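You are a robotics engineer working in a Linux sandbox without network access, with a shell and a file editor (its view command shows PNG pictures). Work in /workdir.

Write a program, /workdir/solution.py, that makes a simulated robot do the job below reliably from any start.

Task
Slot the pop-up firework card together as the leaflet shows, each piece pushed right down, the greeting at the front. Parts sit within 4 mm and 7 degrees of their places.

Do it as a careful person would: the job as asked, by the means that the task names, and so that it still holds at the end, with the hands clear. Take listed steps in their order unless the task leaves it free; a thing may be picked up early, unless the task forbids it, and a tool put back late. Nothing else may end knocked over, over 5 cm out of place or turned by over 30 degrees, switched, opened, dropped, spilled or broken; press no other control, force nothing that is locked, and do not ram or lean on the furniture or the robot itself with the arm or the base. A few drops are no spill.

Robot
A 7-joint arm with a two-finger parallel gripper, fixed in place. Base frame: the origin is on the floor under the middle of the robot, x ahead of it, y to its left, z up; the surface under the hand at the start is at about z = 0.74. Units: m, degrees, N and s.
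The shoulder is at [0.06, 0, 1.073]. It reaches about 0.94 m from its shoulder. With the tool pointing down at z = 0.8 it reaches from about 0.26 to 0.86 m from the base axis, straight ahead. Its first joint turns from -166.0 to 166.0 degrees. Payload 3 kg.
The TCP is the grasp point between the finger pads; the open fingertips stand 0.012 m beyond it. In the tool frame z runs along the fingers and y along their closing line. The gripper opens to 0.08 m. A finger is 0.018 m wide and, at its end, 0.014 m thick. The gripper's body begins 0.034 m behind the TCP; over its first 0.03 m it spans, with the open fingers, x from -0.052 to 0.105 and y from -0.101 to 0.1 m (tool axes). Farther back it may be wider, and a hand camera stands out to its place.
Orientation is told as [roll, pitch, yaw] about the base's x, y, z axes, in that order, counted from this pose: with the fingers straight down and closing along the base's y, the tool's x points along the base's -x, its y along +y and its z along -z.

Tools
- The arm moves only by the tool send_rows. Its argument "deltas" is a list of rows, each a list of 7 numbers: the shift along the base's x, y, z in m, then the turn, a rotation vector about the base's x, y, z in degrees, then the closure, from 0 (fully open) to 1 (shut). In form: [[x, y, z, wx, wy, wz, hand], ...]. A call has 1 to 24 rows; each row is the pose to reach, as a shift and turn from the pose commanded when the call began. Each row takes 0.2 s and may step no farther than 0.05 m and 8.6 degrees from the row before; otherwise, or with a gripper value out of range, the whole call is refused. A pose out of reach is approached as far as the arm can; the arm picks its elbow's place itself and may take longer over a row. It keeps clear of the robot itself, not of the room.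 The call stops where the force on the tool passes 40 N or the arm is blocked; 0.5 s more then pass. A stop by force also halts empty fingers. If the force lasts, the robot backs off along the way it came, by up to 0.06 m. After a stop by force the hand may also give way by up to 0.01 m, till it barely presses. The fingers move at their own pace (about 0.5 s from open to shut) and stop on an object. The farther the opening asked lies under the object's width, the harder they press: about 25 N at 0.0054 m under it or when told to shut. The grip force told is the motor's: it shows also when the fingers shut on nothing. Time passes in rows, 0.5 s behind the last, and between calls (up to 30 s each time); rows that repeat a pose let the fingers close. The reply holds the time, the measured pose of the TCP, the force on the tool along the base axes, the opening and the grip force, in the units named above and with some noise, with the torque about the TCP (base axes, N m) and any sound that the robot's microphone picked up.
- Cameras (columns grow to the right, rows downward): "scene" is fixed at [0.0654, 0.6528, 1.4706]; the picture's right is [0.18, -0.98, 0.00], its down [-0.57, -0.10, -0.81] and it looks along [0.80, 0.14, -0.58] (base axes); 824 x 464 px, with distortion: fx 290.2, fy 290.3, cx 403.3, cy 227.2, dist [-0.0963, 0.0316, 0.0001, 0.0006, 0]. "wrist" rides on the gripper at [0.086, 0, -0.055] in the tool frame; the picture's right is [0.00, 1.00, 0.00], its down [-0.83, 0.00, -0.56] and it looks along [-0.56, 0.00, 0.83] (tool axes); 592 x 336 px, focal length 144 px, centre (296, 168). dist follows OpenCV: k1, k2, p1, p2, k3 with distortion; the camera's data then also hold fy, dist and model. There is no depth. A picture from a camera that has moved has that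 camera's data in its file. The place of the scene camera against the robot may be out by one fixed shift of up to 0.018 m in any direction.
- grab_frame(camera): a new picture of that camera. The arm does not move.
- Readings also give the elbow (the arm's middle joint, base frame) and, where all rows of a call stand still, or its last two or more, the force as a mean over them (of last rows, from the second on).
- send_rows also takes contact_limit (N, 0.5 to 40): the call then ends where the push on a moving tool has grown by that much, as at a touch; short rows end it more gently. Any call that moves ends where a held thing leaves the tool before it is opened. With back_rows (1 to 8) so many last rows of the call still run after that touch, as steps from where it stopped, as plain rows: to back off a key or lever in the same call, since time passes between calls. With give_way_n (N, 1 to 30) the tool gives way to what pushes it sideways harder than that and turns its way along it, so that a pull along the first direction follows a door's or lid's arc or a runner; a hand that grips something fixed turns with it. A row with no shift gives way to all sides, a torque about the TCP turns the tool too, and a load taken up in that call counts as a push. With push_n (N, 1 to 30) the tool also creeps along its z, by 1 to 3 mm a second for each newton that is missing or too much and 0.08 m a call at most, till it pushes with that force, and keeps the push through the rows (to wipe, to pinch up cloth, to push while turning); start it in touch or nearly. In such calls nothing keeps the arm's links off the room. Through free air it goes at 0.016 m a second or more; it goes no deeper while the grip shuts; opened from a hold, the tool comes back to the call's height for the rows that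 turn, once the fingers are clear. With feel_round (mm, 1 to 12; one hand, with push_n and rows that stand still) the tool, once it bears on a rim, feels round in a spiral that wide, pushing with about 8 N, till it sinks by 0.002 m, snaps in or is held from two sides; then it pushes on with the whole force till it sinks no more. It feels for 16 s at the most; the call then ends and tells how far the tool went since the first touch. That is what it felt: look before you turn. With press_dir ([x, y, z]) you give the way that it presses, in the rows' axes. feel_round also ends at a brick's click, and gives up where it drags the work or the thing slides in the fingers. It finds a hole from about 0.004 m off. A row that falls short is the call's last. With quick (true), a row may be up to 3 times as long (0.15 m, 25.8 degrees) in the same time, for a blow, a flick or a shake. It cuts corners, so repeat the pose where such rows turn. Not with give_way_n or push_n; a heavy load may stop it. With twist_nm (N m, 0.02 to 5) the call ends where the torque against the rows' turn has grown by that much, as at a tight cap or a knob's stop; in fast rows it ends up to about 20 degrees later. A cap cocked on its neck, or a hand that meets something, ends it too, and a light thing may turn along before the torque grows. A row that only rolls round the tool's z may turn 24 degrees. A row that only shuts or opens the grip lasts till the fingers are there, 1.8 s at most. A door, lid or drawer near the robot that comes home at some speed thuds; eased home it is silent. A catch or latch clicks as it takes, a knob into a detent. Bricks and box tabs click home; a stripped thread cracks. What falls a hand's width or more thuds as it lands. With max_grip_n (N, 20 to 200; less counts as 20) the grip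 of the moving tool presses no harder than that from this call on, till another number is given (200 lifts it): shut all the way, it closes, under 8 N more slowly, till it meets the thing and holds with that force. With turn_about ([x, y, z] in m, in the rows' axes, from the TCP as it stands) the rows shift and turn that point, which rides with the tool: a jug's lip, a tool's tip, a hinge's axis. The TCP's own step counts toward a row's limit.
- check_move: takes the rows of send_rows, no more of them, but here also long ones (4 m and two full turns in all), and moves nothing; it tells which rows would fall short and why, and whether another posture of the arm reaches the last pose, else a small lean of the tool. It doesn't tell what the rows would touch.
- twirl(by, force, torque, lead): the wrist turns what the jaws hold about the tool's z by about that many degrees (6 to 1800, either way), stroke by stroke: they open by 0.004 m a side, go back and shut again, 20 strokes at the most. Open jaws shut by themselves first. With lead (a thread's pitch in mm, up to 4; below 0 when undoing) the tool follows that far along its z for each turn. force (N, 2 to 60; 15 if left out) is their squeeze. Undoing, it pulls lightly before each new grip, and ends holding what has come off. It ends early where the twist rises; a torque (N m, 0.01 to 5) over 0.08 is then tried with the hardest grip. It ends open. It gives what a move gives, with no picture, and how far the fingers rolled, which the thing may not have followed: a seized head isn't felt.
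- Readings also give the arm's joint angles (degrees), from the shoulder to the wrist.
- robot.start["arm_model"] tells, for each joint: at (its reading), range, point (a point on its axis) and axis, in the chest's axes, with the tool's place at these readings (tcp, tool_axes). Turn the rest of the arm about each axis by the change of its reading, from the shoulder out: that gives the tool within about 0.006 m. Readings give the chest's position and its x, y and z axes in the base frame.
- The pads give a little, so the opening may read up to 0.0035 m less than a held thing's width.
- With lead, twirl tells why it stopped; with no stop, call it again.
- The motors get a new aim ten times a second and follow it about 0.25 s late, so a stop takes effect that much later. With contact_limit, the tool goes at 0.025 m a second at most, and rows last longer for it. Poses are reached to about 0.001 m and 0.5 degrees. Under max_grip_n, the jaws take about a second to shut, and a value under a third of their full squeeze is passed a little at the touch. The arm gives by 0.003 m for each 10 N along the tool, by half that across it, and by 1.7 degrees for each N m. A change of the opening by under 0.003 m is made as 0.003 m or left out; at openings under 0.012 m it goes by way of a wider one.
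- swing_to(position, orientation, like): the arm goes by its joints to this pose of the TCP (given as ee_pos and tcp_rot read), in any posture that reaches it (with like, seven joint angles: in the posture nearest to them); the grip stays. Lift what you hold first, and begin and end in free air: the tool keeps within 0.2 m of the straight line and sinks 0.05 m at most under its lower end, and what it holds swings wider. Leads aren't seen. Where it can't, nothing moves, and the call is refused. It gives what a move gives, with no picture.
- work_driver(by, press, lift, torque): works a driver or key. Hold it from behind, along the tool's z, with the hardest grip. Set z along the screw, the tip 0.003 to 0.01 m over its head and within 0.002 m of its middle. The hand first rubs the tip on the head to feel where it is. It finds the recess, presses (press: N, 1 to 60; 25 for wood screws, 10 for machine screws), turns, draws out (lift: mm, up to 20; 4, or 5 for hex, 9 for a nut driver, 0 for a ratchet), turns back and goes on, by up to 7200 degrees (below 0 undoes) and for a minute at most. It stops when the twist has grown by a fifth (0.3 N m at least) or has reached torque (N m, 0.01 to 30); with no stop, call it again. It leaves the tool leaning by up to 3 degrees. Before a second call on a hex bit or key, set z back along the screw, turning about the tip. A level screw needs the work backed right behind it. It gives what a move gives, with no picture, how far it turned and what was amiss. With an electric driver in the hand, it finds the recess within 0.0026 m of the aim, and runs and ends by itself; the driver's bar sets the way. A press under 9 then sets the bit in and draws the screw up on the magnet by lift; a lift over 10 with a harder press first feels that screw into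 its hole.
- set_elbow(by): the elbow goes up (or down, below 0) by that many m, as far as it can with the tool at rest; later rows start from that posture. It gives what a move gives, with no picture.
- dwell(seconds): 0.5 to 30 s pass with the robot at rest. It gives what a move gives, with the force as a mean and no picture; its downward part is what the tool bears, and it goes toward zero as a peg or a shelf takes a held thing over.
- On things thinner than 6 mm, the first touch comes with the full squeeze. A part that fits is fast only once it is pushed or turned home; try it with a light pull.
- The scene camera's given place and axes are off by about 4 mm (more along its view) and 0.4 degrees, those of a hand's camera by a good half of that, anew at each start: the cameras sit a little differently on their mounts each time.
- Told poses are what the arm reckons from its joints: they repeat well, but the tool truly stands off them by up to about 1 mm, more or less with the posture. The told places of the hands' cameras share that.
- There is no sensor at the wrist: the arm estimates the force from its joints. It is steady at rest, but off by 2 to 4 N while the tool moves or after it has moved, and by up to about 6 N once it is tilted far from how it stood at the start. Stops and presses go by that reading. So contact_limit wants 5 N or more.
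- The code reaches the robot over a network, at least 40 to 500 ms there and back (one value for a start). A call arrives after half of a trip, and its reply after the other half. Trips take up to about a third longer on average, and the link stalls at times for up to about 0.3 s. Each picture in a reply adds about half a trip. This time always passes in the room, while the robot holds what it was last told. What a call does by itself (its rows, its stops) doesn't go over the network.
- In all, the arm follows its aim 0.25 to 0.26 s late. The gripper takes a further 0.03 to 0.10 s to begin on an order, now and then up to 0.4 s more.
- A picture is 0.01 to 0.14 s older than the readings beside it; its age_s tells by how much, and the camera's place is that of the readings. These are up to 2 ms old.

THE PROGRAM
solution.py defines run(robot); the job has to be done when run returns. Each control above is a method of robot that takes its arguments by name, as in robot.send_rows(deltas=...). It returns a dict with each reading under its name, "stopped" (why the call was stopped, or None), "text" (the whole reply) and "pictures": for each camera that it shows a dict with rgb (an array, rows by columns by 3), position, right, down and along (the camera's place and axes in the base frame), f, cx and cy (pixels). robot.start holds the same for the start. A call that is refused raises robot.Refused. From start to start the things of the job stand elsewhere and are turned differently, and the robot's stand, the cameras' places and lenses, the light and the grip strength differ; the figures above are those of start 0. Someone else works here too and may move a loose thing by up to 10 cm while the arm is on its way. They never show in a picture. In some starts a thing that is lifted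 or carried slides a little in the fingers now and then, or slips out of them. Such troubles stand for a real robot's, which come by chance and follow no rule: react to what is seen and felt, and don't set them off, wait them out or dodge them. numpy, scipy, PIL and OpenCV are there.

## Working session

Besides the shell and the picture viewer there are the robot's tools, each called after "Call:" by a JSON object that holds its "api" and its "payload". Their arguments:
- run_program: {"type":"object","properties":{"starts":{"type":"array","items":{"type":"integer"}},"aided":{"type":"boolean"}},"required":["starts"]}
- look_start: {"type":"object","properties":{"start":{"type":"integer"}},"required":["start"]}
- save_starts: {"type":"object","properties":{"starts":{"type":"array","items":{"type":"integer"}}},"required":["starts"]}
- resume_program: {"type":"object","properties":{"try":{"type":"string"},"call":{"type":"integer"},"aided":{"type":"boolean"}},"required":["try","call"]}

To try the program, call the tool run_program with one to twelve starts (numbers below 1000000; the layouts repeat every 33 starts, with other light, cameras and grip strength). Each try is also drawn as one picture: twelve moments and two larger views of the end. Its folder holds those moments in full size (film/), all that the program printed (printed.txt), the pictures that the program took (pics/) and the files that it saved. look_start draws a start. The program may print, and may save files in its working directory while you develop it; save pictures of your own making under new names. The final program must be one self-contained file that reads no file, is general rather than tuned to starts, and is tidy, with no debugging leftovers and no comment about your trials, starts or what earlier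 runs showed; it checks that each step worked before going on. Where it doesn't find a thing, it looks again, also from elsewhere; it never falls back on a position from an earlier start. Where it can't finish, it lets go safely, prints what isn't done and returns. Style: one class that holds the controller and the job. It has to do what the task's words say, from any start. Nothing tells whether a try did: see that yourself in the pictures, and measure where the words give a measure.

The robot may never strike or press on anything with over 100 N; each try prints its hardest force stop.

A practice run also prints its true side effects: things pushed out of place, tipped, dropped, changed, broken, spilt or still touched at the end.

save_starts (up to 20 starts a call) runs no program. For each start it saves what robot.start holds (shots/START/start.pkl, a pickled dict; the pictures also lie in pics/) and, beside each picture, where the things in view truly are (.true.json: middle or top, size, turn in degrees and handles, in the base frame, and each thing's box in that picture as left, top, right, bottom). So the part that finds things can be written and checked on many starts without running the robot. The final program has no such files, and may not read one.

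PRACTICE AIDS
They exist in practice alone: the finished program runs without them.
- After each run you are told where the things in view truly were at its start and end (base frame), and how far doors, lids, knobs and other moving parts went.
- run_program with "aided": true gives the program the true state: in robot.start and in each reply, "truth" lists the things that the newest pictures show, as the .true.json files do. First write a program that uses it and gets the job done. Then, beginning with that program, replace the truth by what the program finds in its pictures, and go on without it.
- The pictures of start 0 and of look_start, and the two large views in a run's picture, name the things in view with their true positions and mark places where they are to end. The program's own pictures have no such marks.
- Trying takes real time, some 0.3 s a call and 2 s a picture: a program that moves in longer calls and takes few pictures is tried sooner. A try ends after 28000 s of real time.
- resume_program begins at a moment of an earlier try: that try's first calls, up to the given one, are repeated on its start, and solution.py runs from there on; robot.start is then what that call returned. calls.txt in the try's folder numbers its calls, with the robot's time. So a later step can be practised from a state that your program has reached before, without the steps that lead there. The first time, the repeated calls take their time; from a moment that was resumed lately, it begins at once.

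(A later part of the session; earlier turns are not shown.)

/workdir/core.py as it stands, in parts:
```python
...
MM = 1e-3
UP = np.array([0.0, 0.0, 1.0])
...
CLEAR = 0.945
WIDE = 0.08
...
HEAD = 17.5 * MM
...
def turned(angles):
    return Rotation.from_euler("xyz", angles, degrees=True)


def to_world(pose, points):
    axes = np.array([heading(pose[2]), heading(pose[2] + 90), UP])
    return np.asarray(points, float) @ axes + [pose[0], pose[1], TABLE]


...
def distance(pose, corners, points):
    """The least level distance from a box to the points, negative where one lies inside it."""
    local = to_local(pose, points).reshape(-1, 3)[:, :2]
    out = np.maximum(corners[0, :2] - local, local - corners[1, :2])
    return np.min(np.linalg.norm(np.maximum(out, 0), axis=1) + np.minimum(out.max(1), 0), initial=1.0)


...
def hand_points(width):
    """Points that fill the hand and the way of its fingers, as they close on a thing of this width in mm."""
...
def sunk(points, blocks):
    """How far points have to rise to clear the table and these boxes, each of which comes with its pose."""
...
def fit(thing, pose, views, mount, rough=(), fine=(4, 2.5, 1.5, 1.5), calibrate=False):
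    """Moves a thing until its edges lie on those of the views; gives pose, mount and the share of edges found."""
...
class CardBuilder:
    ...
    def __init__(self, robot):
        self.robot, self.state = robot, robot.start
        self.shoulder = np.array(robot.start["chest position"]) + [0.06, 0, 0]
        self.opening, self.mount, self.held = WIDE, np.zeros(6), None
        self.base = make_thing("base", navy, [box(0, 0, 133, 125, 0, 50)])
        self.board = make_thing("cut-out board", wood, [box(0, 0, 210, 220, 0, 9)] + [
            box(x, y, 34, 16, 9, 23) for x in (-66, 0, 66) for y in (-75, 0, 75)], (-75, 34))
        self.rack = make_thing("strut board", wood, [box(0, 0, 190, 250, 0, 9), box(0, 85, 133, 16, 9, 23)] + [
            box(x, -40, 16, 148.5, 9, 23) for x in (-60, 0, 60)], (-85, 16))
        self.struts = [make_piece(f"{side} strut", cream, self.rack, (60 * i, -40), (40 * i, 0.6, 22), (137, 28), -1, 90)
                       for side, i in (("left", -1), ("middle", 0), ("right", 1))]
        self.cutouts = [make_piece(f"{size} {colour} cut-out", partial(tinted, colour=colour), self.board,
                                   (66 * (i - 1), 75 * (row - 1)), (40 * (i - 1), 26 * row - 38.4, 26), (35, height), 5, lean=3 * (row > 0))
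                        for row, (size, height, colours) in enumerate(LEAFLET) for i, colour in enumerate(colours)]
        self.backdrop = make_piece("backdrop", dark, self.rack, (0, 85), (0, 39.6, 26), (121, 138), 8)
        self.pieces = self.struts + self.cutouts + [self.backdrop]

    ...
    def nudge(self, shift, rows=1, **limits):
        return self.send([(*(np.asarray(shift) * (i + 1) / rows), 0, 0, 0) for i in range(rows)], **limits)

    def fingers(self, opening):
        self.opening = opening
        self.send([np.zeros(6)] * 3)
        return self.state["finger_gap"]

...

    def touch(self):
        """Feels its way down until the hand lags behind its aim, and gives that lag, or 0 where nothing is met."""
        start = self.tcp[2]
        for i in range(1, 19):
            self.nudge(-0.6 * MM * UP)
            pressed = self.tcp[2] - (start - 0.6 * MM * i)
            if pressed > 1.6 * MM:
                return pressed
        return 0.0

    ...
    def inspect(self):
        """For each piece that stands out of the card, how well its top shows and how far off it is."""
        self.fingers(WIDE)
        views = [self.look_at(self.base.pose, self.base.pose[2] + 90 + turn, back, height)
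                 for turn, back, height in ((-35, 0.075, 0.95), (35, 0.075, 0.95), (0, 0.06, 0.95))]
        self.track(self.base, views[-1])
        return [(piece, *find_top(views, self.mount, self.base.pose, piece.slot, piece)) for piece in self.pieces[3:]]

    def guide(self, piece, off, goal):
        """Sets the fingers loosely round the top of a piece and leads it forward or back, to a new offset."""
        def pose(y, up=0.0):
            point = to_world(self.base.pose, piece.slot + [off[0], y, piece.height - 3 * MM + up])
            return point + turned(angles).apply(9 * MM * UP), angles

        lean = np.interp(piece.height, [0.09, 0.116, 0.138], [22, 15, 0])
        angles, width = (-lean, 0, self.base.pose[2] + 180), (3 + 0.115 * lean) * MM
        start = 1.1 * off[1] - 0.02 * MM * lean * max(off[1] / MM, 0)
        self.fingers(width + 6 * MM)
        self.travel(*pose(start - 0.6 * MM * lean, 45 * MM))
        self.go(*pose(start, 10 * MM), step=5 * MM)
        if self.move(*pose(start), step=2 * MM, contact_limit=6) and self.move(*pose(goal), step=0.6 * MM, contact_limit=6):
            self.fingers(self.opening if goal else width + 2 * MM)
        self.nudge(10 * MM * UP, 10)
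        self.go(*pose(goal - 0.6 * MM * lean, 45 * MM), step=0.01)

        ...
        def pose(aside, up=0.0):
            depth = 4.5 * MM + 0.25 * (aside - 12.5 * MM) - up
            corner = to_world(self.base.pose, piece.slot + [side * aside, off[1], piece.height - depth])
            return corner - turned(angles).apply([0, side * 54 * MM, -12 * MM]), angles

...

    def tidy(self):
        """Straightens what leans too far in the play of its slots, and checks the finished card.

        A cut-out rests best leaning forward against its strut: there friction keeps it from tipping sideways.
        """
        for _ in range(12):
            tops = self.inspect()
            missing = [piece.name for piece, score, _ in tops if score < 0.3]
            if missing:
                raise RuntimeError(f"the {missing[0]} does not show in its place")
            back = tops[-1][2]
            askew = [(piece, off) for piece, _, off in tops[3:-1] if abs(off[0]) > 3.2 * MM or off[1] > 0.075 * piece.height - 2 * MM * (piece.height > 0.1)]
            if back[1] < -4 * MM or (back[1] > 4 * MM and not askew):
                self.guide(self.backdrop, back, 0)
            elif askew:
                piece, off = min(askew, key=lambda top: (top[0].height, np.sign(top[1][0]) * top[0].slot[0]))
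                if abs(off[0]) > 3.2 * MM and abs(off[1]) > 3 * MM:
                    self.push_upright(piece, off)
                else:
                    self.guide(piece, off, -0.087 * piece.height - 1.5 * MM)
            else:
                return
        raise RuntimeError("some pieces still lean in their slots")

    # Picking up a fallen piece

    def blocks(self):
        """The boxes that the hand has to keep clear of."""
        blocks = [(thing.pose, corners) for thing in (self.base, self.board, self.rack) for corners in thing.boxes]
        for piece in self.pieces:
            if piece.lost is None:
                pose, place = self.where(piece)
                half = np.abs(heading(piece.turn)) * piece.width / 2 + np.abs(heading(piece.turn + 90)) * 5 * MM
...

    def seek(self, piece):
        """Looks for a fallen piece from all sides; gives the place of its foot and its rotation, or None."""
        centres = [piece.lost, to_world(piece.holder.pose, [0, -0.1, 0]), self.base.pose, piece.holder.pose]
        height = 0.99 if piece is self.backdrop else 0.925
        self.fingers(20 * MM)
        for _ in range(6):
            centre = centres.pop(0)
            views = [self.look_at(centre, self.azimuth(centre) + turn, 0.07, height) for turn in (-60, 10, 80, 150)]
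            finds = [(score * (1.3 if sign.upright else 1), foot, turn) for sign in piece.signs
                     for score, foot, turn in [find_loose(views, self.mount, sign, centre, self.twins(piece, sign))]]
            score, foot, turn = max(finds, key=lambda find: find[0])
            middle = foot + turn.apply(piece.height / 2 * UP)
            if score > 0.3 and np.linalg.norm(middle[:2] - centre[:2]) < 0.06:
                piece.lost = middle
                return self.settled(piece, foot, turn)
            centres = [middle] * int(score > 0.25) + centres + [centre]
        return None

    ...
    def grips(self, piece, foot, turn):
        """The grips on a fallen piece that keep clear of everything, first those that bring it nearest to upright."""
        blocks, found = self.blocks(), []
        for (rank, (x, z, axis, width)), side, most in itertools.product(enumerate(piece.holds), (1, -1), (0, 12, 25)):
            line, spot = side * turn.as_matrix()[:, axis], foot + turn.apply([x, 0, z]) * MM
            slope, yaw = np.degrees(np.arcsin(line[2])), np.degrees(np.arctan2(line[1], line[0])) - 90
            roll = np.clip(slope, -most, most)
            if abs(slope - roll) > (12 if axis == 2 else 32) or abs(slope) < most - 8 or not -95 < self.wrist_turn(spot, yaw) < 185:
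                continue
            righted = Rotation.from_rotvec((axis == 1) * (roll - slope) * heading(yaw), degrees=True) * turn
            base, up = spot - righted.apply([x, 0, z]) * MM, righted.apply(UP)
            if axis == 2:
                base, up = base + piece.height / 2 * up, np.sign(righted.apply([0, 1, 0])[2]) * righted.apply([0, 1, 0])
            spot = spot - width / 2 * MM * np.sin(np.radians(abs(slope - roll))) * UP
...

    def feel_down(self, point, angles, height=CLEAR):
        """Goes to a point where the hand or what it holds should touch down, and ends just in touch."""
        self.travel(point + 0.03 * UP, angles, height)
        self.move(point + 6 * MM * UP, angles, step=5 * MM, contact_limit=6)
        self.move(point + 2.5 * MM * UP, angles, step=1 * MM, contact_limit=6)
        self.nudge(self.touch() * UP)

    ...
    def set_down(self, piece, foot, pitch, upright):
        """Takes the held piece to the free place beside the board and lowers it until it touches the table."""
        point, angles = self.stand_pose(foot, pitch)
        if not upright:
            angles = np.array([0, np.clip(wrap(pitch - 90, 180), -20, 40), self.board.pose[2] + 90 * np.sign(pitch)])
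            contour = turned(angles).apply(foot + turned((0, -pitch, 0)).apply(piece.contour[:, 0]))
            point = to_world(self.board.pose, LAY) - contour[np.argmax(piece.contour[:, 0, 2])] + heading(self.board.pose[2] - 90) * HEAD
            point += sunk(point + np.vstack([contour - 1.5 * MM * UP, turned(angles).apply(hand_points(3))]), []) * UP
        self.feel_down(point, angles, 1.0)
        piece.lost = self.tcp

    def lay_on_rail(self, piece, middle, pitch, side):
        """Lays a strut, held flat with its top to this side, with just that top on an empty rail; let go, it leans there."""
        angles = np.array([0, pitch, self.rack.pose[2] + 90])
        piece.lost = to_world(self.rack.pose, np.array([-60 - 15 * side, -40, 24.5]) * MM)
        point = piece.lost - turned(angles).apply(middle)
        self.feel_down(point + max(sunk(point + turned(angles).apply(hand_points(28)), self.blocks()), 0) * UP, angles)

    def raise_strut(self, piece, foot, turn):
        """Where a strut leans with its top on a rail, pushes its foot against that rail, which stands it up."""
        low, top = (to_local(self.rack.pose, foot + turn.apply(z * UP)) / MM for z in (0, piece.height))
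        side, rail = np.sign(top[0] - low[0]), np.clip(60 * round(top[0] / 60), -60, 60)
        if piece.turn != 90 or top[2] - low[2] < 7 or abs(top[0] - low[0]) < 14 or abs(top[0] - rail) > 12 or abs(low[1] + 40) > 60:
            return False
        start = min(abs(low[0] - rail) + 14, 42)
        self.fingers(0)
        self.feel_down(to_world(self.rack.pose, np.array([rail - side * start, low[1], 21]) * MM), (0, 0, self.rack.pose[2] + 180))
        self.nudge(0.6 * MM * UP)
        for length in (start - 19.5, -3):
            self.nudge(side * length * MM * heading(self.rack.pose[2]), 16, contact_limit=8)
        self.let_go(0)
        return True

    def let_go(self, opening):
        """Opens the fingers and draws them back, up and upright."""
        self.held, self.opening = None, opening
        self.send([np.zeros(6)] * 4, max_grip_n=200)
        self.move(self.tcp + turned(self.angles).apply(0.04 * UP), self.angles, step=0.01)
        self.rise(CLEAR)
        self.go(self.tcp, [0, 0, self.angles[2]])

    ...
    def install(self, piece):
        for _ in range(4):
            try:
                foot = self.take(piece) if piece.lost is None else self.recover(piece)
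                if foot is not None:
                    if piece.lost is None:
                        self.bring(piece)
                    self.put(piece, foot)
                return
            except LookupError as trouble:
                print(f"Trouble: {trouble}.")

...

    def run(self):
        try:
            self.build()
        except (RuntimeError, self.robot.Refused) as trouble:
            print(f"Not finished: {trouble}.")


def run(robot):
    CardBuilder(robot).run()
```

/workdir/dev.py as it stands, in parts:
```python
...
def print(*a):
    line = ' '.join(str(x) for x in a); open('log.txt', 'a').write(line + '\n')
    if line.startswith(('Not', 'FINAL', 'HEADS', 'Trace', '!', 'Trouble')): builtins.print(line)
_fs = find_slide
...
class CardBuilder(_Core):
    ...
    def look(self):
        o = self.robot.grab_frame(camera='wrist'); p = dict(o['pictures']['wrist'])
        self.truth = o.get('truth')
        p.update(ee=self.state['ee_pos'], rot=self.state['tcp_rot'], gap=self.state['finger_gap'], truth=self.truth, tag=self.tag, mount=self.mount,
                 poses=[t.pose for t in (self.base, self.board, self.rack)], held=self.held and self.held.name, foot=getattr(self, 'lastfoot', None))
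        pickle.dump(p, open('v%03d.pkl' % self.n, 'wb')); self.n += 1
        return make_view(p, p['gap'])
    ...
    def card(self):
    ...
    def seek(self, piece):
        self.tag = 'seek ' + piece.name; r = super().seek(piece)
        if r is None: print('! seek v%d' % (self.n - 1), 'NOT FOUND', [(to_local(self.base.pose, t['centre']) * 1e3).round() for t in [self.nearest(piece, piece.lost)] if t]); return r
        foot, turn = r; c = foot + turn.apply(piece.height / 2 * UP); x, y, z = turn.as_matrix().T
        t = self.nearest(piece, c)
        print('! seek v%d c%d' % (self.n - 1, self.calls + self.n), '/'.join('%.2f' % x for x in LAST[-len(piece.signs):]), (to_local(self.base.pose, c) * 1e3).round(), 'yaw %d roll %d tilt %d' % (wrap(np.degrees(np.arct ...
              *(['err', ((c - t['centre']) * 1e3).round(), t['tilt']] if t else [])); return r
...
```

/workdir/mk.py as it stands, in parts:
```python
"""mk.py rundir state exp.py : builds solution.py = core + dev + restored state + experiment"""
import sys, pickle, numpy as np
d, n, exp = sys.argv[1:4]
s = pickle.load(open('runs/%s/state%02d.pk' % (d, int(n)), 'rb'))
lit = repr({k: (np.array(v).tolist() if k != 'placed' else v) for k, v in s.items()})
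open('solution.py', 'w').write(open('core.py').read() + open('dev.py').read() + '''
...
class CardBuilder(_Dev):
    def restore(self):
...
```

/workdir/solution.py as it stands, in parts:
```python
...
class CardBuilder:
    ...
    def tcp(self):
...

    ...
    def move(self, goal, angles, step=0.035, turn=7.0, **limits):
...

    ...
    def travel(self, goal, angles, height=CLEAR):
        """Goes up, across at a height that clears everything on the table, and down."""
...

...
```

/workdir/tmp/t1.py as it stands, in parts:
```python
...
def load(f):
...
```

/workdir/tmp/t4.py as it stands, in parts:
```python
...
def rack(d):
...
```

```bash
cd /workdir && ls -lt tmp/*.py | head -40 | awk '{print $6,$7,$8,$9}' | tr '\n' ';'; echo; for f in tmp/e5.py tmp/e6.py tmp/e7.py tmp/e8.py; do echo "== $f"; cat $f | cut -c1-220 | head -40; done
```

```text
Jan 2 22:14 tmp/e12.py;Jan 2 22:14 tmp/core_v21.py;Jan 2 22:11 tmp/s10.py;Jan 2 22:09 tmp/s9.py;Jan 2 22:09 tmp/s8.py;Jan 2 21:22 tmp/stress.py;Jan 2 21:21 tmp/s7.py;Jan 2 21:19 tmp/s6.py;Jan 2 21:16 tmp/e11.py;Jan 2 21:15 tmp/s5.py;Jan 2 21:14 tmp/s4.py;Jan 2 21:14 tmp/core_v20.py;Jan 2 21:13 tmp/s3.py;Jan 2 19:11 tmp/e10.py;Jan 2 19:08 tmp/s2.py;Jan 2 19:08 tmp/s1.py;Jan 2 07:41 tmp/a.py;Jan 2 07:15 tmp/e8.py;Jan 2 07:14 tmp/st.py;Jan 2 07:05 tmp/e9.py;Jan 2 06:57 tmp/core_v19.py;Jan 2 06:44 tmp/tr.py;Jan 2 06:26 tmp/core_v18.py;Jan 2 05:24 tmp/t14.py;Jan 2 05:24 tmp/e7.py;Jan 2 05:24 tmp/core_v17.py;Jan 2 05:21 tmp/fp.py;Jan 2 05:21 tmp/t13.py;Jan 2 05:15 tmp/e6.py;Jan 2 05:12 tmp/t12.py;Jan 2 05:07 tmp/e5.py;Jan 2 04:38 tmp/e4.py;Jan 2 04:38 tmp/core_v16.py;Jan 2 04:31 tmp/e3.py;Jan 2 04:24 tmp/e2.py;Jan 2 04:16 tmp/e1.py;Jan 2 03:29 tmp/t8.py;Jan 2 03:28 tmp/t11.py;Jan 2 03:27 tmp/t10.py;Jan 2 03:07 tmp/t9.py;
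== tmp/e5.py
    def build(self):
        self.restore()
        for p in self.cutouts: p.depth = 0.028
        for piece in self.cutouts[6:7]:
            foot = self.take(piece)
            for k in range(8):
                self.nudge(0.012 * UP, 2); self.look()
                t = min(self.things(piece.name.split()[0]), key=lambda t: np.linalg.norm(np.array(t['centre'][:2]) - self.tcp[:2]))
                print('!', self.state['clock'], self.state['finger_gap'], ((np.array(t['centre']) - self.tcp) * 1e3).round(1), t['tilt'])
            self.put(piece, foot)
== tmp/e6.py
    def near(self, p):
        self.look()
        t = min(self.things('firework'), key=lambda t: np.linalg.norm(np.array(t['centre'][:2]) - p[:2])); return {k: t[k] for k in ('centre', 'yaw', 'tilt')}
    def build(self):
        self.restore()
        Y = self.board.pose[2]
        for k, piece in enumerate(self.cutouts[:2] + self.cutouts[6:7]):
            foot = self.take(piece)
            home = self.state['joint angles']
            spot = to_world(self.board.pose, [-0.19, -0.06, 0.003])
            ang = np.array([-15, 0, Y + 180])
            p = spot - turned(ang).apply(foot)
            self.travel(p, ang, 0.92 if k < 2 else 1.0)
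            self.fingers(0.06); self.held = None
            self.rise(0.93)
            for turn in (30, 90, 150):
                self.look_at(to_world(self.board.pose, [-0.19, -0.1, 0]), Y + turn, 0.03, 0.9)
            t = self.near(spot); c = np.array(t['centre']); print('! lying', to_local(self.board.pose, c) * 1e3, t)
            u = heading(t['yaw'] + 90); u *= np.sign(u @ (c - spot))
            psi = np.degrees(np.arctan2(u[1], u[0])) + 180
            head = c + u * (piece.height / 2 - HEAD); head[2] = TABLE
            ang = np.array([0, -20, psi])
            corner = np.array([-9, 0, -12]) * MM
            p = head + 2.5 * MM * u - turned(ang).apply(corner)
            self.fingers(0.05)
            self.travel(p + 0.03 * UP, ang)
            self.go(p + 0.006 * UP, ang)
            self.move(p - 0.002 * UP, ang, step=1 * MM, contact_limit=6)
            print('! touch', (self.tcp - p) * 1e3, wrap(self.angles - ang), self.state['wrist_force'])
            self.nudge(0.0 * MM * UP)
            print('! back', (self.tcp - p) * 1e3, self.state['wrist_force'])
            self.opening = 0; self.send([np.zeros(6)] * 6, max_grip_n=20)
            print('! gap', self.state['finger_gap'], self.state['finger_force'], self.near(c))
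            if self.state['finger_gap'] < 0.02: return
            inv = turned(self.angles).inv()
            foot = inv.apply(np.r_[(c - u * piece.height / 2)[:2], TABLE + 1.5 * MM] - self.tcp); pitch = self.angles[1] + 90
            self.nudge(0.05 * UP, 8); print('! lifted', self.near(c))
            spot = to_world(self.board.pose, [-0.066, -0.098, 0.009])
            self.rise(0.93)
            for psi in Y + np.array([-90, -110, -130, 180, 0]):
== tmp/e7.py
    fuse = None
    def send(self, rows, **k):
        if self.held and self.fuse is not None and self.held.lost is None:
            if self.fuse < len(rows):
                n, self.fuse = self.fuse, None
                rows = [[*map(float, r), 1.0 if i < n else 0.9] for i, r in enumerate(list(rows)[:n + 3])] 
                self.state = self.robot.send_rows(deltas=rows); self.state = self.robot.send_rows(deltas=[[0, 0, 0, 0, 0, 0, 0.9]] * 2)
                piece, self.held = self.held, None; piece.lost = self.tcp; self.opening = 0.008
                raise LookupError('dropped %s at %s' % (piece.name[:11], (to_local(self.board.pose, self.tcp) * 1e3).round()))
            self.fuse -= len(rows)
        return super().send(rows, **k)
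    def take(self, piece):
        self.fuse = int(self.rng.integers(LO, HI)) if 'cut' in piece.name else None
        return super().take(piece)
    def build(self):
        self.restore(); self.rng = np.random.default_rng(SEED)
        for step in (self.pieces[i:i + 3] for i in range(0, 13, 3)):
            for piece in step * 2:
                if not piece.placed:
                    self.install(piece)
            for piece in step:
                if not piece.placed: print('! FAILED', piece.name)
        self.inspect()
SEED, LO, HI = 1, 4, 26
== tmp/e8.py
    def build(self):
        self.restore()
        for p in self.pieces: p.placed = True
        self.tidy()
```

```bash
cd /workdir && cp core.py tmp/core_v22.py && python3 - <<'EOF'
import re
s = open('core.py').read()
a = s.index("    def guide(self, piece, off, goal):")
b = s.index("    # Picking up a fallen piece")
new = '''    def lead(self, piece, off, goal):
        """Sets the shut fingertips on top of a leaning piece, and leads that top to a new offset by friction.

        The hand leans forward, away from the higher rows behind.
        """
        angles = np.array([0, -10 if piece.height < 0.1 else -4, self.base.pose[2] + 90])
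        start = off * piece.height / (piece.height - 0.7 * HEAD)
        aside = np.array([-5 * np.sign(off[0]), -3, 0]) * MM
        tips = turned(angles).apply(12 * MM * UP)
        self.fingers(0)
        self.feel_down(to_world(self.base.pose, piece.slot + piece.height * UP + start + aside) + tips, angles, ease=0.4)
        self.nudge(turned((0, 0, self.base.pose[2])).apply(goal - start), 14, contact_limit=8)
        self.nudge(4 * MM * UP, 8)
        self.nudge(0.025 * UP, 4)

    def tidy(self):
        """Straightens what leans too far in the play of its slots, and checks the finished card.

        A cut-out rests best leaning forward against its strut: there friction keeps it from tipping sideways.
        """
        for _ in range(12):
            tops = self.inspect()
            missing = [piece.name for piece, score, _ in tops if score < 0.3]
            if missing:
                raise RuntimeError(f"the {missing[0]} does not show in its place")
            askew = [(piece, off) for piece, _, off in tops[3:] if piece is self.backdrop and abs(off[1]) > 6 * MM
                     or abs(off[0]) > 3.2 * MM or off[1] > 0.075 * piece.height - 2 * MM * (piece.height > 0.1)]
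            if not askew:
                return
            piece, off = askew[0]
            self.lead(piece, off, np.array([0, -0.06 * piece.height * (piece is not self.backdrop), 0]))
        raise RuntimeError("some pieces still lean in their slots")

'''
s = s[:a] + new + s[b:]
s = s.replace('''    def feel_down(self, point, angles, height=CLEAR):
        """Goes to a point where the hand or what it holds should touch down, and ends just in touch."""''', '''    def feel_down(self, point, angles, height=CLEAR, ease=1.0):
        """Goes to a point where the hand or what it holds should touch down, and takes back this share of the push."""''')
s = s.replace("self.nudge(self.touch() * UP)", "self.nudge(ease * self.touch() * UP)")
s = s.replace("np.degrees(np.arcsin(line[2])), np.degrees(np.arctan2(line[1], line[0])) - 90", "np.degrees(np.arcsin(np.clip(line[2], -1, 1))), np.degrees(np.arctan2(line[1], line[0])) - 90")
open('core.py', 'w').write(s)
d = open('dev.py').read()
a = d.index("    def guide(self"); b = d.index("    def tidy(self)")
d = d[:a] + '''    def lead(self, piece, off, goal):
        self.tag = 'lead'; self.acts.append('l%d' % (self.pieces.index(piece) - 3)); print(' lead', piece.name, off * 1e3); super().lead(piece, off, goal)
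''' + d[b:]
d = d.replace("np.arcsin(x[2])", "np.arcsin(np.clip(x[2], -1, 1))").replace("np.arccos(z[2])", "np.arccos(np.clip(z[2], -1, 1))")
open('dev.py', 'w').write(d)
EOF
python3 mk.py 028_start17 12 tmp/e8.py; tail -2 runs/028_start17/calls.txt | cut -c1-150
```

```text
state call 485
530 749.1 s send_rows
531 749.4 s grab_frame
```

Call:
{"api": "resume_program", "payload": {"try": "028_start17", "call": 531, "aided": true}}

```text
start 17: the program ran to its end; ended at 1061 s after 210 calls; force stops 0; side effects: none; picture: runs/043_start17/film.png
truly, at the start (base frame, m): pop-up card base middle [0.473, 0.362, 0.765], turned 152.0 degrees; slotted card strut middle [0.655, 0.213, 0.763], turned 63.0 degrees; slotted card strut middle [0.708, 0.185, 0.763], turned 63.0 degrees; slotted card strut middle [0.761, 0.157, 0.763], turned 63.0 degrees; short firework cut-out middle [0.295, 0.535, 0.781], turned -38.0 degrees; short firework cut-out middle [0.347, 0.494, 0.781], turned -38.0 degrees; short firework cut-out middle [0.244, 0.576, 0.781], turned -38.0 degrees; medium firework cut-out middle [0.394, 0.553, 0.794], turned -38.0 degrees; medium firework cut-out middle [0.29, 0.635, 0.794], turned -38.0 degrees; medium firework cut-out middle [0.342, 0.594, 0.794], turned -38.0 degrees; tall firework cut-out middle [0.337, 0.695, 0.807], turned -38.0 degrees; tall firework cut-out middle [0.441, 0.614, 0.807], turned -38.0 degrees; tall firework cut-out middle [0.389, 0.654, 0.807], turned -38.0 degrees; night sky backdrop middle [0.764, 0.294, 0.818], turned -27.0 degrees; cut-out board middle [0.342, 0.594, 0.751], turned -38.0 degrees
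truly, at the end (base frame, m): pop-up card base middle [0.473, 0.363, 0.765], turned -39.0 degrees; slotted card strut middle [0.442, 0.388, 0.776], turned 51.0 degrees; slotted card strut middle [0.473, 0.363, 0.776], turned 51.0 degrees; slotted card strut middle [0.504, 0.338, 0.776], turned 51.0 degrees; short firework cut-out middle [0.418, 0.357, 0.798], turned -39.0 degrees; short firework cut-out middle [0.447, 0.334, 0.798], turned -39.0 degrees; short firework cut-out middle [0.48, 0.308, 0.798], turned -39.0 degrees; medium firework cut-out middle [0.432, 0.376, 0.811], turned -39.0 degrees; medium firework cut-out middle [0.463, 0.351, 0.811], turned -38.0 degrees; medium firework cut-out middle [0.496, 0.328, 0.811], turned -39.0 degrees; tall firework cut-out middle [0.446, 0.396, 0.824], turned -39.0 degrees; tall firework cut-out middle [0.479, 0.37, 0.824], turned -39.0 degrees; tall firework cut-out middle [0.511, 0.346, 0.824], turned -39.0 degrees; night sky backdrop middle [0.497, 0.393, 0.835], turned -39.0 degrees; cut-out board middle [0.341, 0.593, 0.751], turned -38.0 degrees; strut board middle [0.725, 0.221, 0.751], turned -28.0 degrees
FINAL -41,0/0 -1,0/0 39,1/0 | +0,+0/0 -3,+1/5 -1,+1/0 -1,-2/5 -1,-2/5 -1,+1/0 -3,-4/6 -1,-3/5 -1,-2/4 bd -1,-0/0 [l4 l6 l3 l7 l4 l7 l4 l8]
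```

```bash
cd /workdir && grep -E "HEADS|FINAL|lead|STOP" runs/043_start17/log.txt | sed -E 's/0\.[0-9]+\(/(/g; s/.*\| /    T /' | cut -c1-150
```

```text
 HEADS (-0.5,+1.6) (-3.6,+1.5) (-0.2,+1.0) (-0.6,+0.2) (+5.4,+0.5) (+0.2,+0.4) (-7.8,+0.4) (-8.6,+0.1) (+0.1,+8.0) (-0.1,-0.5)
    T +0,+0/0 -3,+1/5 -2,+0/0 -1,-1/0 +3,-0/5 -0,-0/1 -5,-1/5 -6,+0/5 -0,+4/5 bd -1,-0/0
 lead medium teal cut-out [5.389 0.52  0.   ]
 HEADS (+0.2,+1.8) (+1.3,+2.1) (+0.1,+0.9) (-0.6,+0.5) (+0.4,-4.8) (-0.3,+0.8) (-7.8,+0.4) (+8.2,+0.7) (+0.2,+8.0) (-0.2,-0.4)
    T +0,+0/0 +0,+0/0 -2,+0/0 -1,-1/0 -0,-2/5 -1,+1/0 -5,-1/5 +4,+0/5 -1,+5/5 bd -1,-0/0
 lead tall teal cut-out [-7.839  0.414  0.   ]
 HEADS (-0.4,+1.3) (+0.7,+1.3) (-0.4,+0.6) (-5.0,-0.7) (+0.3,-5.1) (-0.4,+0.5) (-0.6,-7.5) (+8.0,+0.1) (+0.4,+7.8) (+0.2,-0.6)
    T +0,+0/0 -0,+0/0 -2,+0/0 -4,-1/5 -0,-2/5 -1,+1/0 -1,-4/5 +4,+0/5 -1,+4/5 bd -1,-0/0
 lead medium yellow cut-out [-4.977 -0.651  0.   ]
 HEADS (+0.8,+1.7) (+1.7,+1.4) (-0.2,+0.8) (-0.4,-4.3) (+0.6,-4.9) (-0.0,+0.7) (-2.7,-7.3) (+8.3,+0.6) (+0.4,+7.8) (+0.6,-0.6)
    T +0,+0/0 -0,+0/0 -2,+0/0 -1,-2/4 -0,-2/5 -1,+1/0 -3,-4/6 +4,+0/5 -1,+4/5 bd -1,-0/0
 lead tall pink cut-out [8.344 0.557 0.   ]
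 HEADS (+0.4,+1.4) (+0.8,+1.4) (-0.2,+0.7) (-0.4,-4.6) (-5.8,+0.8) (-0.7,+0.3) (-2.8,-7.4) (-0.0,-8.0) (+0.1,+7.7) (+0.3,-0.8)
    T +0,+0/0 -0,+0/0 -2,+0/0 -1,-2/4 -4,+0/5 -1,+0/0 -3,-4/6 -1,-4/5 -1,+4/5 bd -1,-0/0
 lead medium teal cut-out [-5.818  0.783  0.   ]
 HEADS (+0.3,+1.9) (+1.3,+1.3) (-0.5,+0.4) (+0.4,-4.7) (-0.9,-5.2) (-0.5,+0.6) (-2.9,-7.3) (-4.9,-7.9) (-0.0,+7.7) (+0.4,-0.5)
    T +0,+0/0 -0,+0/0 -2,+0/0 -1,-2/4 -1,-2/5 -1,+0/0 -3,-4/6 -3,-3/6 -1,+4/5 bd -1,-0/0
 lead tall pink cut-out [-4.888 -7.882  0.   ]
 HEADS (-0.1,+1.6) (+0.8,+1.4) (+0.0,+0.2) (-0.5,-5.5) (-4.8,-5.4) (-0.2,+0.7) (-3.0,-7.5) (+0.1,-7.7) (+0.3,+7.8) (+0.4,-0.6)
    T +0,-0/0 +0,+0/0 -1,+0/0 -1,-2/5 -4,-2/7 -1,+0/0 -2,-4/6 -0,-4/5 -1,+4/5 bd -1,-0/0
 lead medium teal cut-out [-4.781 -5.355  0.   ]
 HEADS (+0.4,+1.2) (-3.2,+1.1) (+0.7,+0.8) (+0.0,-5.7) (+0.1,-5.5) (-0.6,+0.3) (-2.8,-7.7) (-0.3,-7.9) (+0.2,+7.5) (+0.5,-0.9)
    T +1,-0/0 -2,+0/5 -1,+0/0 -1,-3/5 -1,-3/5 -1,+0/0 -2,-4/6 -0,-4/5 -0,+4/5 bd -1,-1/0
 lead tall yellow cut-out [0.222 7.55  0.   ]
 HEADS (-0.2,+1.7) (-3.7,+1.5) (+0.3,+1.5) (+0.5,-5.7) (-0.5,-4.9) (+0.1,+0.9) (-3.2,-7.3) (-0.7,-7.4) (-0.0,-5.7) (+0.3,-0.2)
    T +0,+0/0 -3,+1/5 -1,+1/0 -1,-2/5 -1,-2/5 -1,+1/0 -3,-4/6 -1,-3/5 -1,-2/4 bd -1,-0/0
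    T +0,+0/0 -3,+1/5 -1,+1/0 -1,-2/5 -1,-2/5 -1,+1/0 -3,-4/6 -1,-3/5 -1,-2/4 bd -1,-0/0 [l4 l6 l3 l7 l4 l7 l4 l8]
```

```bash
cd /workdir && python3 - <<'EOF'
import pickle, numpy as np
np.set_printoptions(suppress=True, precision=2, linewidth=200)
tr = pickle.load(open('runs/043_start17/trace.pk','rb'))
seq=[]; n=0
for i,(tag,row,pos,rot,f,gap,clock) in enumerate(tr):
    if tag=='lead':
        seq.append((np.array(row[:3])*1e3, np.array(pos)*1e3, f))
    elif seq:
        n+=1
        if n in (2,4,6):
            for r,p,f in seq[4:]: print(r, p-seq[4][1]*[1,1,0]-[0,0,740], np.array(f))
            print()
        seq=[]
EOF
```

```text
[-0.3  -0.62 -3.53] [  0.    0.  155.8] [ 0.8 -0.2  0.8]
[-0.  -0.  -0.6] [  0.1  -0.1 155. ] [-0.5 -1.1  1.4]
[-0.  -0.  -0.6] [  0.1  -0.1 155.1] [-0.6 -1.1  1.2]
[-0.  -0.  -0.6] [  0.   -0.1 154.1] [-0.3 -1.2  1.6]
[-0.  -0.  -0.6] [  0.    0.  153.4] [-0.2 -1.3  2.5]
[-0.  -0.  -0.6] [  0.    0.  153.4] [-0.2 -1.2  2.5]
[-0.  -0.  -0.6] [  0.    0.1 153.2] [-0.3 -1.1  3.9]
[-0.  -0.  -0.6] [ -0.1   0.1 153.1] [-0.4 -1.1  4.3]
[-0.  -0.  -0.6] [ -0.1   0.3 152.9] [-0.7 -1.4  5.8]
[0.   0.   0.76] [ -0.1   0.4 153. ] [-0.7 -1.4  4.5]
[  2.18 -11.26   0.  ] [  1.6 -10.7 153.2] [0.1 0.6 2. ]
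[0. 0. 4.] [  1.8 -11.5 155.4] [-0.1  1.  -2.9]
[ 0.  0. 25.] [  1.6 -11.4 180.7] [-0.1 -0.8 -1.8]

[-0.34  0.02 -3.53] [  0.    0.  155.8] [0.1 0.7 0. ]
[-0.  -0.  -0.6] [  0.   -0.1 154.8] [-0.1 -0.3  0.3]
[-0.  -0.  -0.6] [  0.   -0.1 154.9] [-0.1 -0.3  0.2]
[-0.  -0.  -0.6] [  0.1   0.1 154. ] [-0.3 -0.8  0.3]
[-0.  -0.  -0.6] [  0.1   0.1 154.1] [-0.4 -0.7  0.2]
[-0.  -0.  -0.6] [  0.1   0.1 153.5] [-0.1 -1.4  1.9]
[-0.  -0.  -0.6] [  0.3  -0.2 153.2] [ 0.  -1.5  3. ]
[-0.  -0.  -0.6] [  0.3  -0.3 153.2] [ 0.1 -1.5  3.5]
[-0.  -0.  -0.6] [  0.6  -0.2 153. ] [-0.5 -2.1  5.3]
[0.  0.  0.8] [  0.7  -0.3 153.1] [-0.4 -2.   3.9]
[-12.01  -0.     0.  ] [-11.3  -0.2 153.3] [3.4 0.5 1.2]
[0. 0. 4.] [-11.5  -0.4 155.4] [ 2.4  0.9 -1.8]
[ 0.  0. 25.] [-11.7  -0.3 180.9] [ 0.2 -0.4 -1.8]

[ 0.21 -0.01 -3.03] [  0.    0.  155.7] [-1.3 -0.5 -0.6]
[-0.  -0.  -0.6] [ -0.1   0.3 155.1] [-1.7 -0.4  0.1]
[-0.  -0.  -0.6] [  0.    0.3 155.1] [-1.7 -0.3  0. ]
[-0.  -0.  -0.6] [  0.1   0.2 153.9] [-1.5 -0.4  0.5]
[-0.  -0.  -0.6] [  0.1   0.2 154. ] [-1.6 -0.5  0.6]
[-0.  -0.  -0.6] [ -0.1   0.2 153.4] [-1.3 -0.8  1.7]
[-0.  -0.  -0.6] [ -0.1   0.3 153.2] [-1.3 -0.7  3. ]
[-0.  -0.  -0.6] [ -0.2   0.3 153.1] [-1.3 -0.7  3.5]
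[-0.  -0.  -0.6] [ -0.1   0.4 152.9] [-1.4 -0.8  5.2]
[0.  0.  0.8] [ -0.2   0.5 153.1] [-1.3 -0.7  4. ]
[ 5.44 -1.97  0.  ] [  5.4  -1.3 153.5] [-2.4 -0.6  1.5]
[0. 0. 4.] [  5.2  -1.5 155.5] [-1.1 -0.2 -1.7]
[ 0.  0. 25.] [  4.9  -1.9 181.1] [-0.1 -0.8 -1. ]
```

```bash
cd /workdir && cat > tmp/e13.py <<'EOF'
    def show(self, word):
        self.look(); print('!', word, self.state['wrist_force'][2], self.card().split('|')[1])
    def lead(self, piece, off, goal):
        self.acts.append('l%d' % (self.pieces.index(piece) - 3)); print('! lead', self.acts[-1], (off * 1e3).round(1))
        angles = np.array([0, -10 if piece.height < 0.1 else -4, self.base.pose[2] + 90])
        start = off * piece.height / (piece.height - 0.7 * HEAD)
        aside = np.array([-5 * np.sign(off[0]), -3, 0]) * MM
        tips = turned(angles).apply(12 * MM * UP)
        self.fingers(0)
        point = to_world(self.base.pose, piece.slot + piece.height * UP + start + aside) + tips
        self.travel(point + 0.03 * UP, angles)
        self.move(point + 6 * MM * UP, angles, step=5 * MM, contact_limit=6)
        self.move(point + 2.5 * MM * UP, angles, step=1 * MM, contact_limit=6)
        self.nudge(-0.6 * MM * UP); free = self.state['wrist_force'][2]; z0 = self.tcp[2]
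        for i in range(10):
            self.nudge(-0.5 * MM * UP)
            if self.state['wrist_force'][2] > free + 1.4: break
        self.show('touch %d %.1f' % (i, (self.tcp[2] - point[2]) * 1e3))
        self.nudge(turned((0, 0, self.base.pose[2])).apply(goal - start), 14)
        self.show('led')
        self.nudge(4 * MM * UP, 8)
        self.nudge(0.025 * UP, 4)
        self.show('off')
    def build(self):
        self.restore()
        for p in self.pieces: p.placed = True
        self.tidy()
EOF
python3 mk.py 028_start17 12 tmp/e13.py; sed -i "s/if line.startswith(('Not', 'FINAL', 'HEADS', 'Trace', '!', 'Trouble'))/if line.startswith(('Not', 'FINAL', 'Trace'))/" dev.py solution.py
```

```text
state call 485
```

Call:
{"api": "resume_program", "payload": {"try": "028_start17", "call": 531, "aided": true}}

```text
start 17: the program ran to its end; ended at 973 s after 157 calls; force stops 0; side effects: none; picture: runs/044_start17/film.png
truly, at the start (base frame, m): pop-up card base middle [0.473, 0.362, 0.765], turned 152.0 degrees; slotted card strut middle [0.655, 0.213, 0.763], turned 63.0 degrees; slotted card strut middle [0.708, 0.185, 0.763], turned 63.0 degrees; slotted card strut middle [0.761, 0.157, 0.763], turned 63.0 degrees; short firework cut-out middle [0.295, 0.535, 0.781], turned -38.0 degrees; short firework cut-out middle [0.347, 0.494, 0.781], turned -38.0 degrees; short firework cut-out middle [0.244, 0.576, 0.781], turned -38.0 degrees; medium firework cut-out middle [0.394, 0.553, 0.794], turned -38.0 degrees; medium firework cut-out middle [0.29, 0.635, 0.794], turned -38.0 degrees; medium firework cut-out middle [0.342, 0.594, 0.794], turned -38.0 degrees; tall firework cut-out middle [0.337, 0.695, 0.807],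 turned -38.0 degrees; tall firework cut-out middle [0.441, 0.614, 0.807], turned -38.0 degrees; tall firework cut-out middle [0.389, 0.654, 0.807], turned -38.0 degrees; night sky backdrop middle [0.764, 0.294, 0.818], turned -27.0 degrees; cut-out board middle [0.342, 0.594, 0.751], turned -38.0 degrees
truly, at the end (base frame, m): pop-up card base middle [0.473, 0.363, 0.765], turned -39.0 degrees; slotted card strut middle [0.442, 0.388, 0.776], turned 52.0 degrees; slotted card strut middle [0.473, 0.363, 0.776], turned 51.0 degrees; slotted card strut middle [0.504, 0.338, 0.776], turned 51.0 degrees; short firework cut-out middle [0.418, 0.357, 0.798], turned -38.0 degrees; short firework cut-out middle [0.448, 0.333, 0.798], turned -39.0 degrees; short firework cut-out middle [0.479, 0.308, 0.798], turned -39.0 degrees; medium firework cut-out middle [0.431, 0.377, 0.811], turned -38.0 degrees; medium firework cut-out middle [0.464, 0.351, 0.811], turned -39.0 degrees; medium firework cut-out middle [0.496, 0.328, 0.811], turned -39.0 degrees; tall firework cut-out middle [0.446, 0.396, 0.824], turned -38.0 degrees; tall firework cut-out middle [0.479, 0.37, 0.824], turned -39.0 degrees; tall firework cut-out middle [0.51, 0.345, 0.824], turned -39.0 degrees; night sky backdrop middle [0.497, 0.393, 0.835], turned -39.0 degrees; cut-out board middle [0.341, 0.593, 0.751], turned -38.0 degrees; strut board middle [0.725, 0.221, 0.751], turned -28.0 degrees
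FINAL -41,0/0 -1,0/0 39,1/0 | +0,+0/0 -1,+0/0 -2,+1/0 -2,-2/4 -0,-2/5 -1,+1/0 -3,-4/6 -1,-3/5 -1,-3/4 bd -1,-0/0 [l4 l4 l6 l3 l7 l8]
```

```bash
cd /workdir && grep -E "^!|STOP" runs/044_start17/log.txt | cut -c1-130
```

```text
! lead l4 [5.5 0.9 0. ]
! touch 1 0.8 0.8  +0,+0/0 -3,+1/5 -1,+1/0 -1,-1/0 +3,-0/5 -0,-0/1 -5,-1/5 -6,+0/5 -0,+5/5 bd -1,-0/0
! led -1.9  +0,+0/0 -3,+1/5 -1,+1/0 -1,-1/0 +3,-0/5 -0,-0/1 -5,-1/5 -6,+0/5 -0,+5/5 bd -1,-0/0
! off -3.2  +0,+0/0 -3,+1/5 -1,+1/0 -1,-1/0 +3,-0/5 -0,-0/1 -5,-1/5 -6,+0/5 -0,+5/5 bd -1,-0/0
! lead l4 [5.8 0.5 0. ]
! touch 7 -0.5 2.7  +0,+0/0 +0,+0/2 -2,+1/0 -1,-1/0 +3,-0/5 -0,-0/1 -5,-1/5 -4,+1/3 -0,+5/5 bd -1,-0/0
! led 1.5  +0,+0/0 -1,-0/0 -2,+1/0 -1,-1/0 -0,-1/5 -1,+1/0 -5,-1/5 -6,+1/6 -0,+5/5 bd -1,-0/0
! off -3.3  +0,+0/0 -1,+1/0 -2,+1/0 -1,-1/0 -0,-1/5 -1,+1/0 -5,-1/5 -6,+0/5 -0,+5/5 bd -1,-0/0
! lead l6 [-8.   0.1  0. ]
! touch 5 0.0 2.7  +0,+0/0 -1,+0/0 -2,+0/0 -1,-1/1 -0,-2/5 -1,+1/0 -5,-1/5 -6,-0/5 -1,+4/5 bd -1,-0/0
! led 2.5  -1,-1/1 -1,+0/0 -2,+0/0 -4,+0/6 -0,-2/5 -1,+1/0 -2,-3/4 -6,-0/5 -1,+4/5 bd -1,-0/0
! off -0.7  +0,+0/0 -1,+0/0 -2,+0/0 -4,-1/5 -0,-2/5 -1,+1/0 -2,-3/5 -6,-0/5 -1,+4/5 bd -1,-0/0
! lead l3 [-4.8 -0.8  0. ]
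! touch 4 -0.3 1.8  -0,-0/2 -1,+0/0 -1,+0/0 -3,-0/5 -0,-2/5 -1,+1/0 -2,-4/5 -6,+0/5 -0,+4/5 bd -1,-0/0
! led 1.7  -0,-0/2 -1,+0/0 -1,+0/0 -1,-1/4 -0,-2/5 -1,+1/0 -2,-4/6 -6,+0/5 -0,+4/5 bd -1,-0/0
! off -2.4  +0,+0/1 -1,+0/0 -1,+0/0 -1,-1/4 -0,-2/5 -1,+1/0 -2,-4/6 -6,+0/5 -0,+4/5 bd -1,-0/0
! lead l7 [-8.2 -0.1  0. ]
! touch 3 -0.3 1.6  +0,+0/0 -3,+1/6 -1,+0/0 -1,-1/4 -1,-2/5 -1,+1/0 -2,-4/6 -6,+0/5 -0,+4/5 bd -1,-0/0
! led 0.0  +0,+0/0 -1,+0/0 -1,+0/0 -1,-1/4 -0,-2/5 -1,+1/0 -2,-4/6 -1,-3/4 -0,+4/5 bd -1,-0/0
! off -2.1  +0,+0/0 -1,+0/0 -1,+0/0 -1,-1/4 -0,-2/5 -1,+1/0 -2,-4/6 -1,-4/5 -0,+4/5 bd -1,-0/0
! lead l8 [0.  8.2 0. ]
! touch 3 -0.1 2.7  +0,+0/0 -1,+0/0 -1,+0/0 -2,-2/4 -0,-2/5 -1,+1/0 -3,-4/6 -1,-3/5 -1,+5/5 bd -1,-0/0
! led -1.8  +0,+0/0 -1,+0/0 -1,+0/0 -2,-2/4 -0,-2/5 -1,+1/0 -3,-4/6 -1,-3/5 -1,-3/4 bd -1,-0/0
! off -2.4  +0,+0/0 -1,+0/0 -1,+0/0 -2,-2/4 -0,-2/5 -1,+1/0 -3,-4/6 -1,-3/5 -1,-3/4 bd -1,-0/0
```

```bash
cd /workdir && python3 - <<'EOF'
s = open('core.py').read()
def rep(a, b, n=1):
    global s
    assert s.count(a) >= 1, a
    s = s.replace(a, b)
rep('''        self.feel_down(to_world(self.base.pose, piece.slot + piece.height * UP + start + aside) + tips, angles, ease=0.4)
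        self.nudge(turned((0, 0, self.base.pose[2])).apply(goal - start), 14, contact_limit=8)
''', '''        self.feel_down(to_world(self.base.pose, piece.slot + piece.height * UP + start + aside) + tips, angles, lag=0.85 * MM)
        self.nudge(turned((0, 0, self.base.pose[2])).apply(goal - start), 14, contact_limit=8)
''')
rep('''    def feel_down(self, point, angles, height=CLEAR, ease=1.0):
        """Goes to a point where the hand or what it holds should touch down, and takes back this share of the push."""''',
'''    def feel_down(self, point, angles, height=CLEAR, lag=1.6 * MM):
        """Goes to a point where the hand or what it holds should touch down, and gives the lag with which it presses."""''')
rep("        self.nudge(ease * self.touch() * UP)\n", "        return self.touch(lag)\n")
rep('''    def touch(self):
        """Feels its way down until the hand lags behind its aim, and gives that lag, or 0 where nothing is met."""''',
'''    def touch(self, lag=1.6 * MM):
        """Feels its way down until the hand lags so far behind its aim, and gives that lag, or 0 where nothing is met."""''')
rep("            if pressed > 1.6 * MM:", "            if pressed > lag:")
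rep("        self.feel_down(point, angles, 1.0)\n", "        self.nudge(self.feel_down(point, angles, 1.0) * UP)\n")
rep("        self.feel_down(point + max(sunk(point + turned(angles).apply(hand_points(28)), self.blocks()), 0) * UP, angles)",
    "        point += max(sunk(point + turned(angles).apply(hand_points(28)), self.blocks()), 0) * UP\n        self.nudge(self.feel_down(point, angles) * UP)")
rep('''        self.feel_down(to_world(self.rack.pose, np.array([rail - side * start, low[1], 21]) * MM), (0, 0, self.rack.pose[2] + 180))
        self.nudge(0.6 * MM * UP)
''', '''        pressed = self.feel_down(to_world(self.rack.pose, np.array([rail - side * start, low[1], 21]) * MM), (0, 0, self.rack.pose[2] + 180))
        self.nudge((pressed + 0.6 * MM) * UP)
''')
rep('''            askew = [(piece, off) for piece, _, off in tops[3:] if piece is self.backdrop and abs(off[1]) > 6 * MM
                     or abs(off[0]) > 3.2 * MM or off[1] > 0.075 * piece.height - 2 * MM * (piece.height > 0.1)]
            if not askew:
                return
            piece, off = askew[0]
''', '''            askew = [(piece, off) for piece, _, off in tops if not self.stands_well(piece, off)]
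            if not askew:
                return
            piece, off = askew[0]
''')
rep('''    def tidy(self):
''', '''    def stands_well(self, piece, off):
        """Whether a piece whose top is this far off still has its middle and its tilt within the task's limits."""
        x, y = off[:2] / MM
        if piece is self.backdrop:
            return abs(y) < 6
        if piece.height > 0.1:
            return abs(x) < 2.6 and y < 6
        return abs(x) < 3.2 or (piece.height < 0.07 and -2.5 < y < 3.3)

    def tidy(self):
''')
rep('''            finds = [(score * (1.3 if sign.upright else 1), foot, turn) for sign in piece.signs
''', '''            self.refresh(views, centre)
            finds = [(score * (1.3 if sign.upright else 1), foot, turn) for sign in piece.signs
''')
rep('''    def seek(self, piece):
''', '''    def refresh(self, views, centre):
        """Updates the poses of the things near a centre, which work on a fallen piece may have shifted."""
        for thing in (self.base, self.board, self.rack):
            if distance(thing.pose, thing.boxes[0], np.r_[centre[:2], 0]) < 0.06:
                fits = [fit(thing, thing.pose, views, self.mount, rough=rough) for rough in ((), (12, 8, 4))]
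                pose, _, share = max(fits, key=lambda result: result[2])
                if share > 0.55:
                    thing.pose = pose

    def seek(self, piece):
''')
# failure path
rep('''        try:
            self.build()
        except (RuntimeError, self.robot.Refused) as trouble:
            print(f"Not finished: {trouble}.")
''', '''        try:
            self.build()
        except (RuntimeError, self.robot.Refused) as trouble:
            print(f"Not finished: {trouble}.")
            print("Not in the card:", ", ".join(piece.name for piece in self.pieces if not piece.placed) or "nothing")
        self.withdraw()
''')
rep('''    def run(self):
''', '''    def withdraw(self):
        """Sets down what the hand still holds, and takes the hand clear of everything."""
        for step in (lambda: self.held and self.set_down(self.held, self.foot, 0, True), lambda: self.let_go(self.opening + 12 * MM)):
            try:
                step()
            except (RuntimeError, LookupError, self.robot.Refused) as trouble:
                print(f"While withdrawing: {trouble}.")

    def run(self):
''')
rep("self.let_go(self.opening + 12 * MM))", "self.let_go(min(self.state['finger_gap'] + 12 * MM, WIDE)))")
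rep("self.opening, self.mount, self.held = WIDE, np.zeros(6), None", "self.opening, self.mount, self.held, self.foot = WIDE, np.zeros(6), None, np.zeros(3)")
rep('''                if foot is not None:
                    if piece.lost is None:
''', '''                if foot is not None:
                    self.foot = foot
                    if piece.lost is None:
''')
open('core.py', 'w').write(s)
EOF
cat core.py dev.py > solution.py; python3 -c "import solution"
```

```text
(no output)
```

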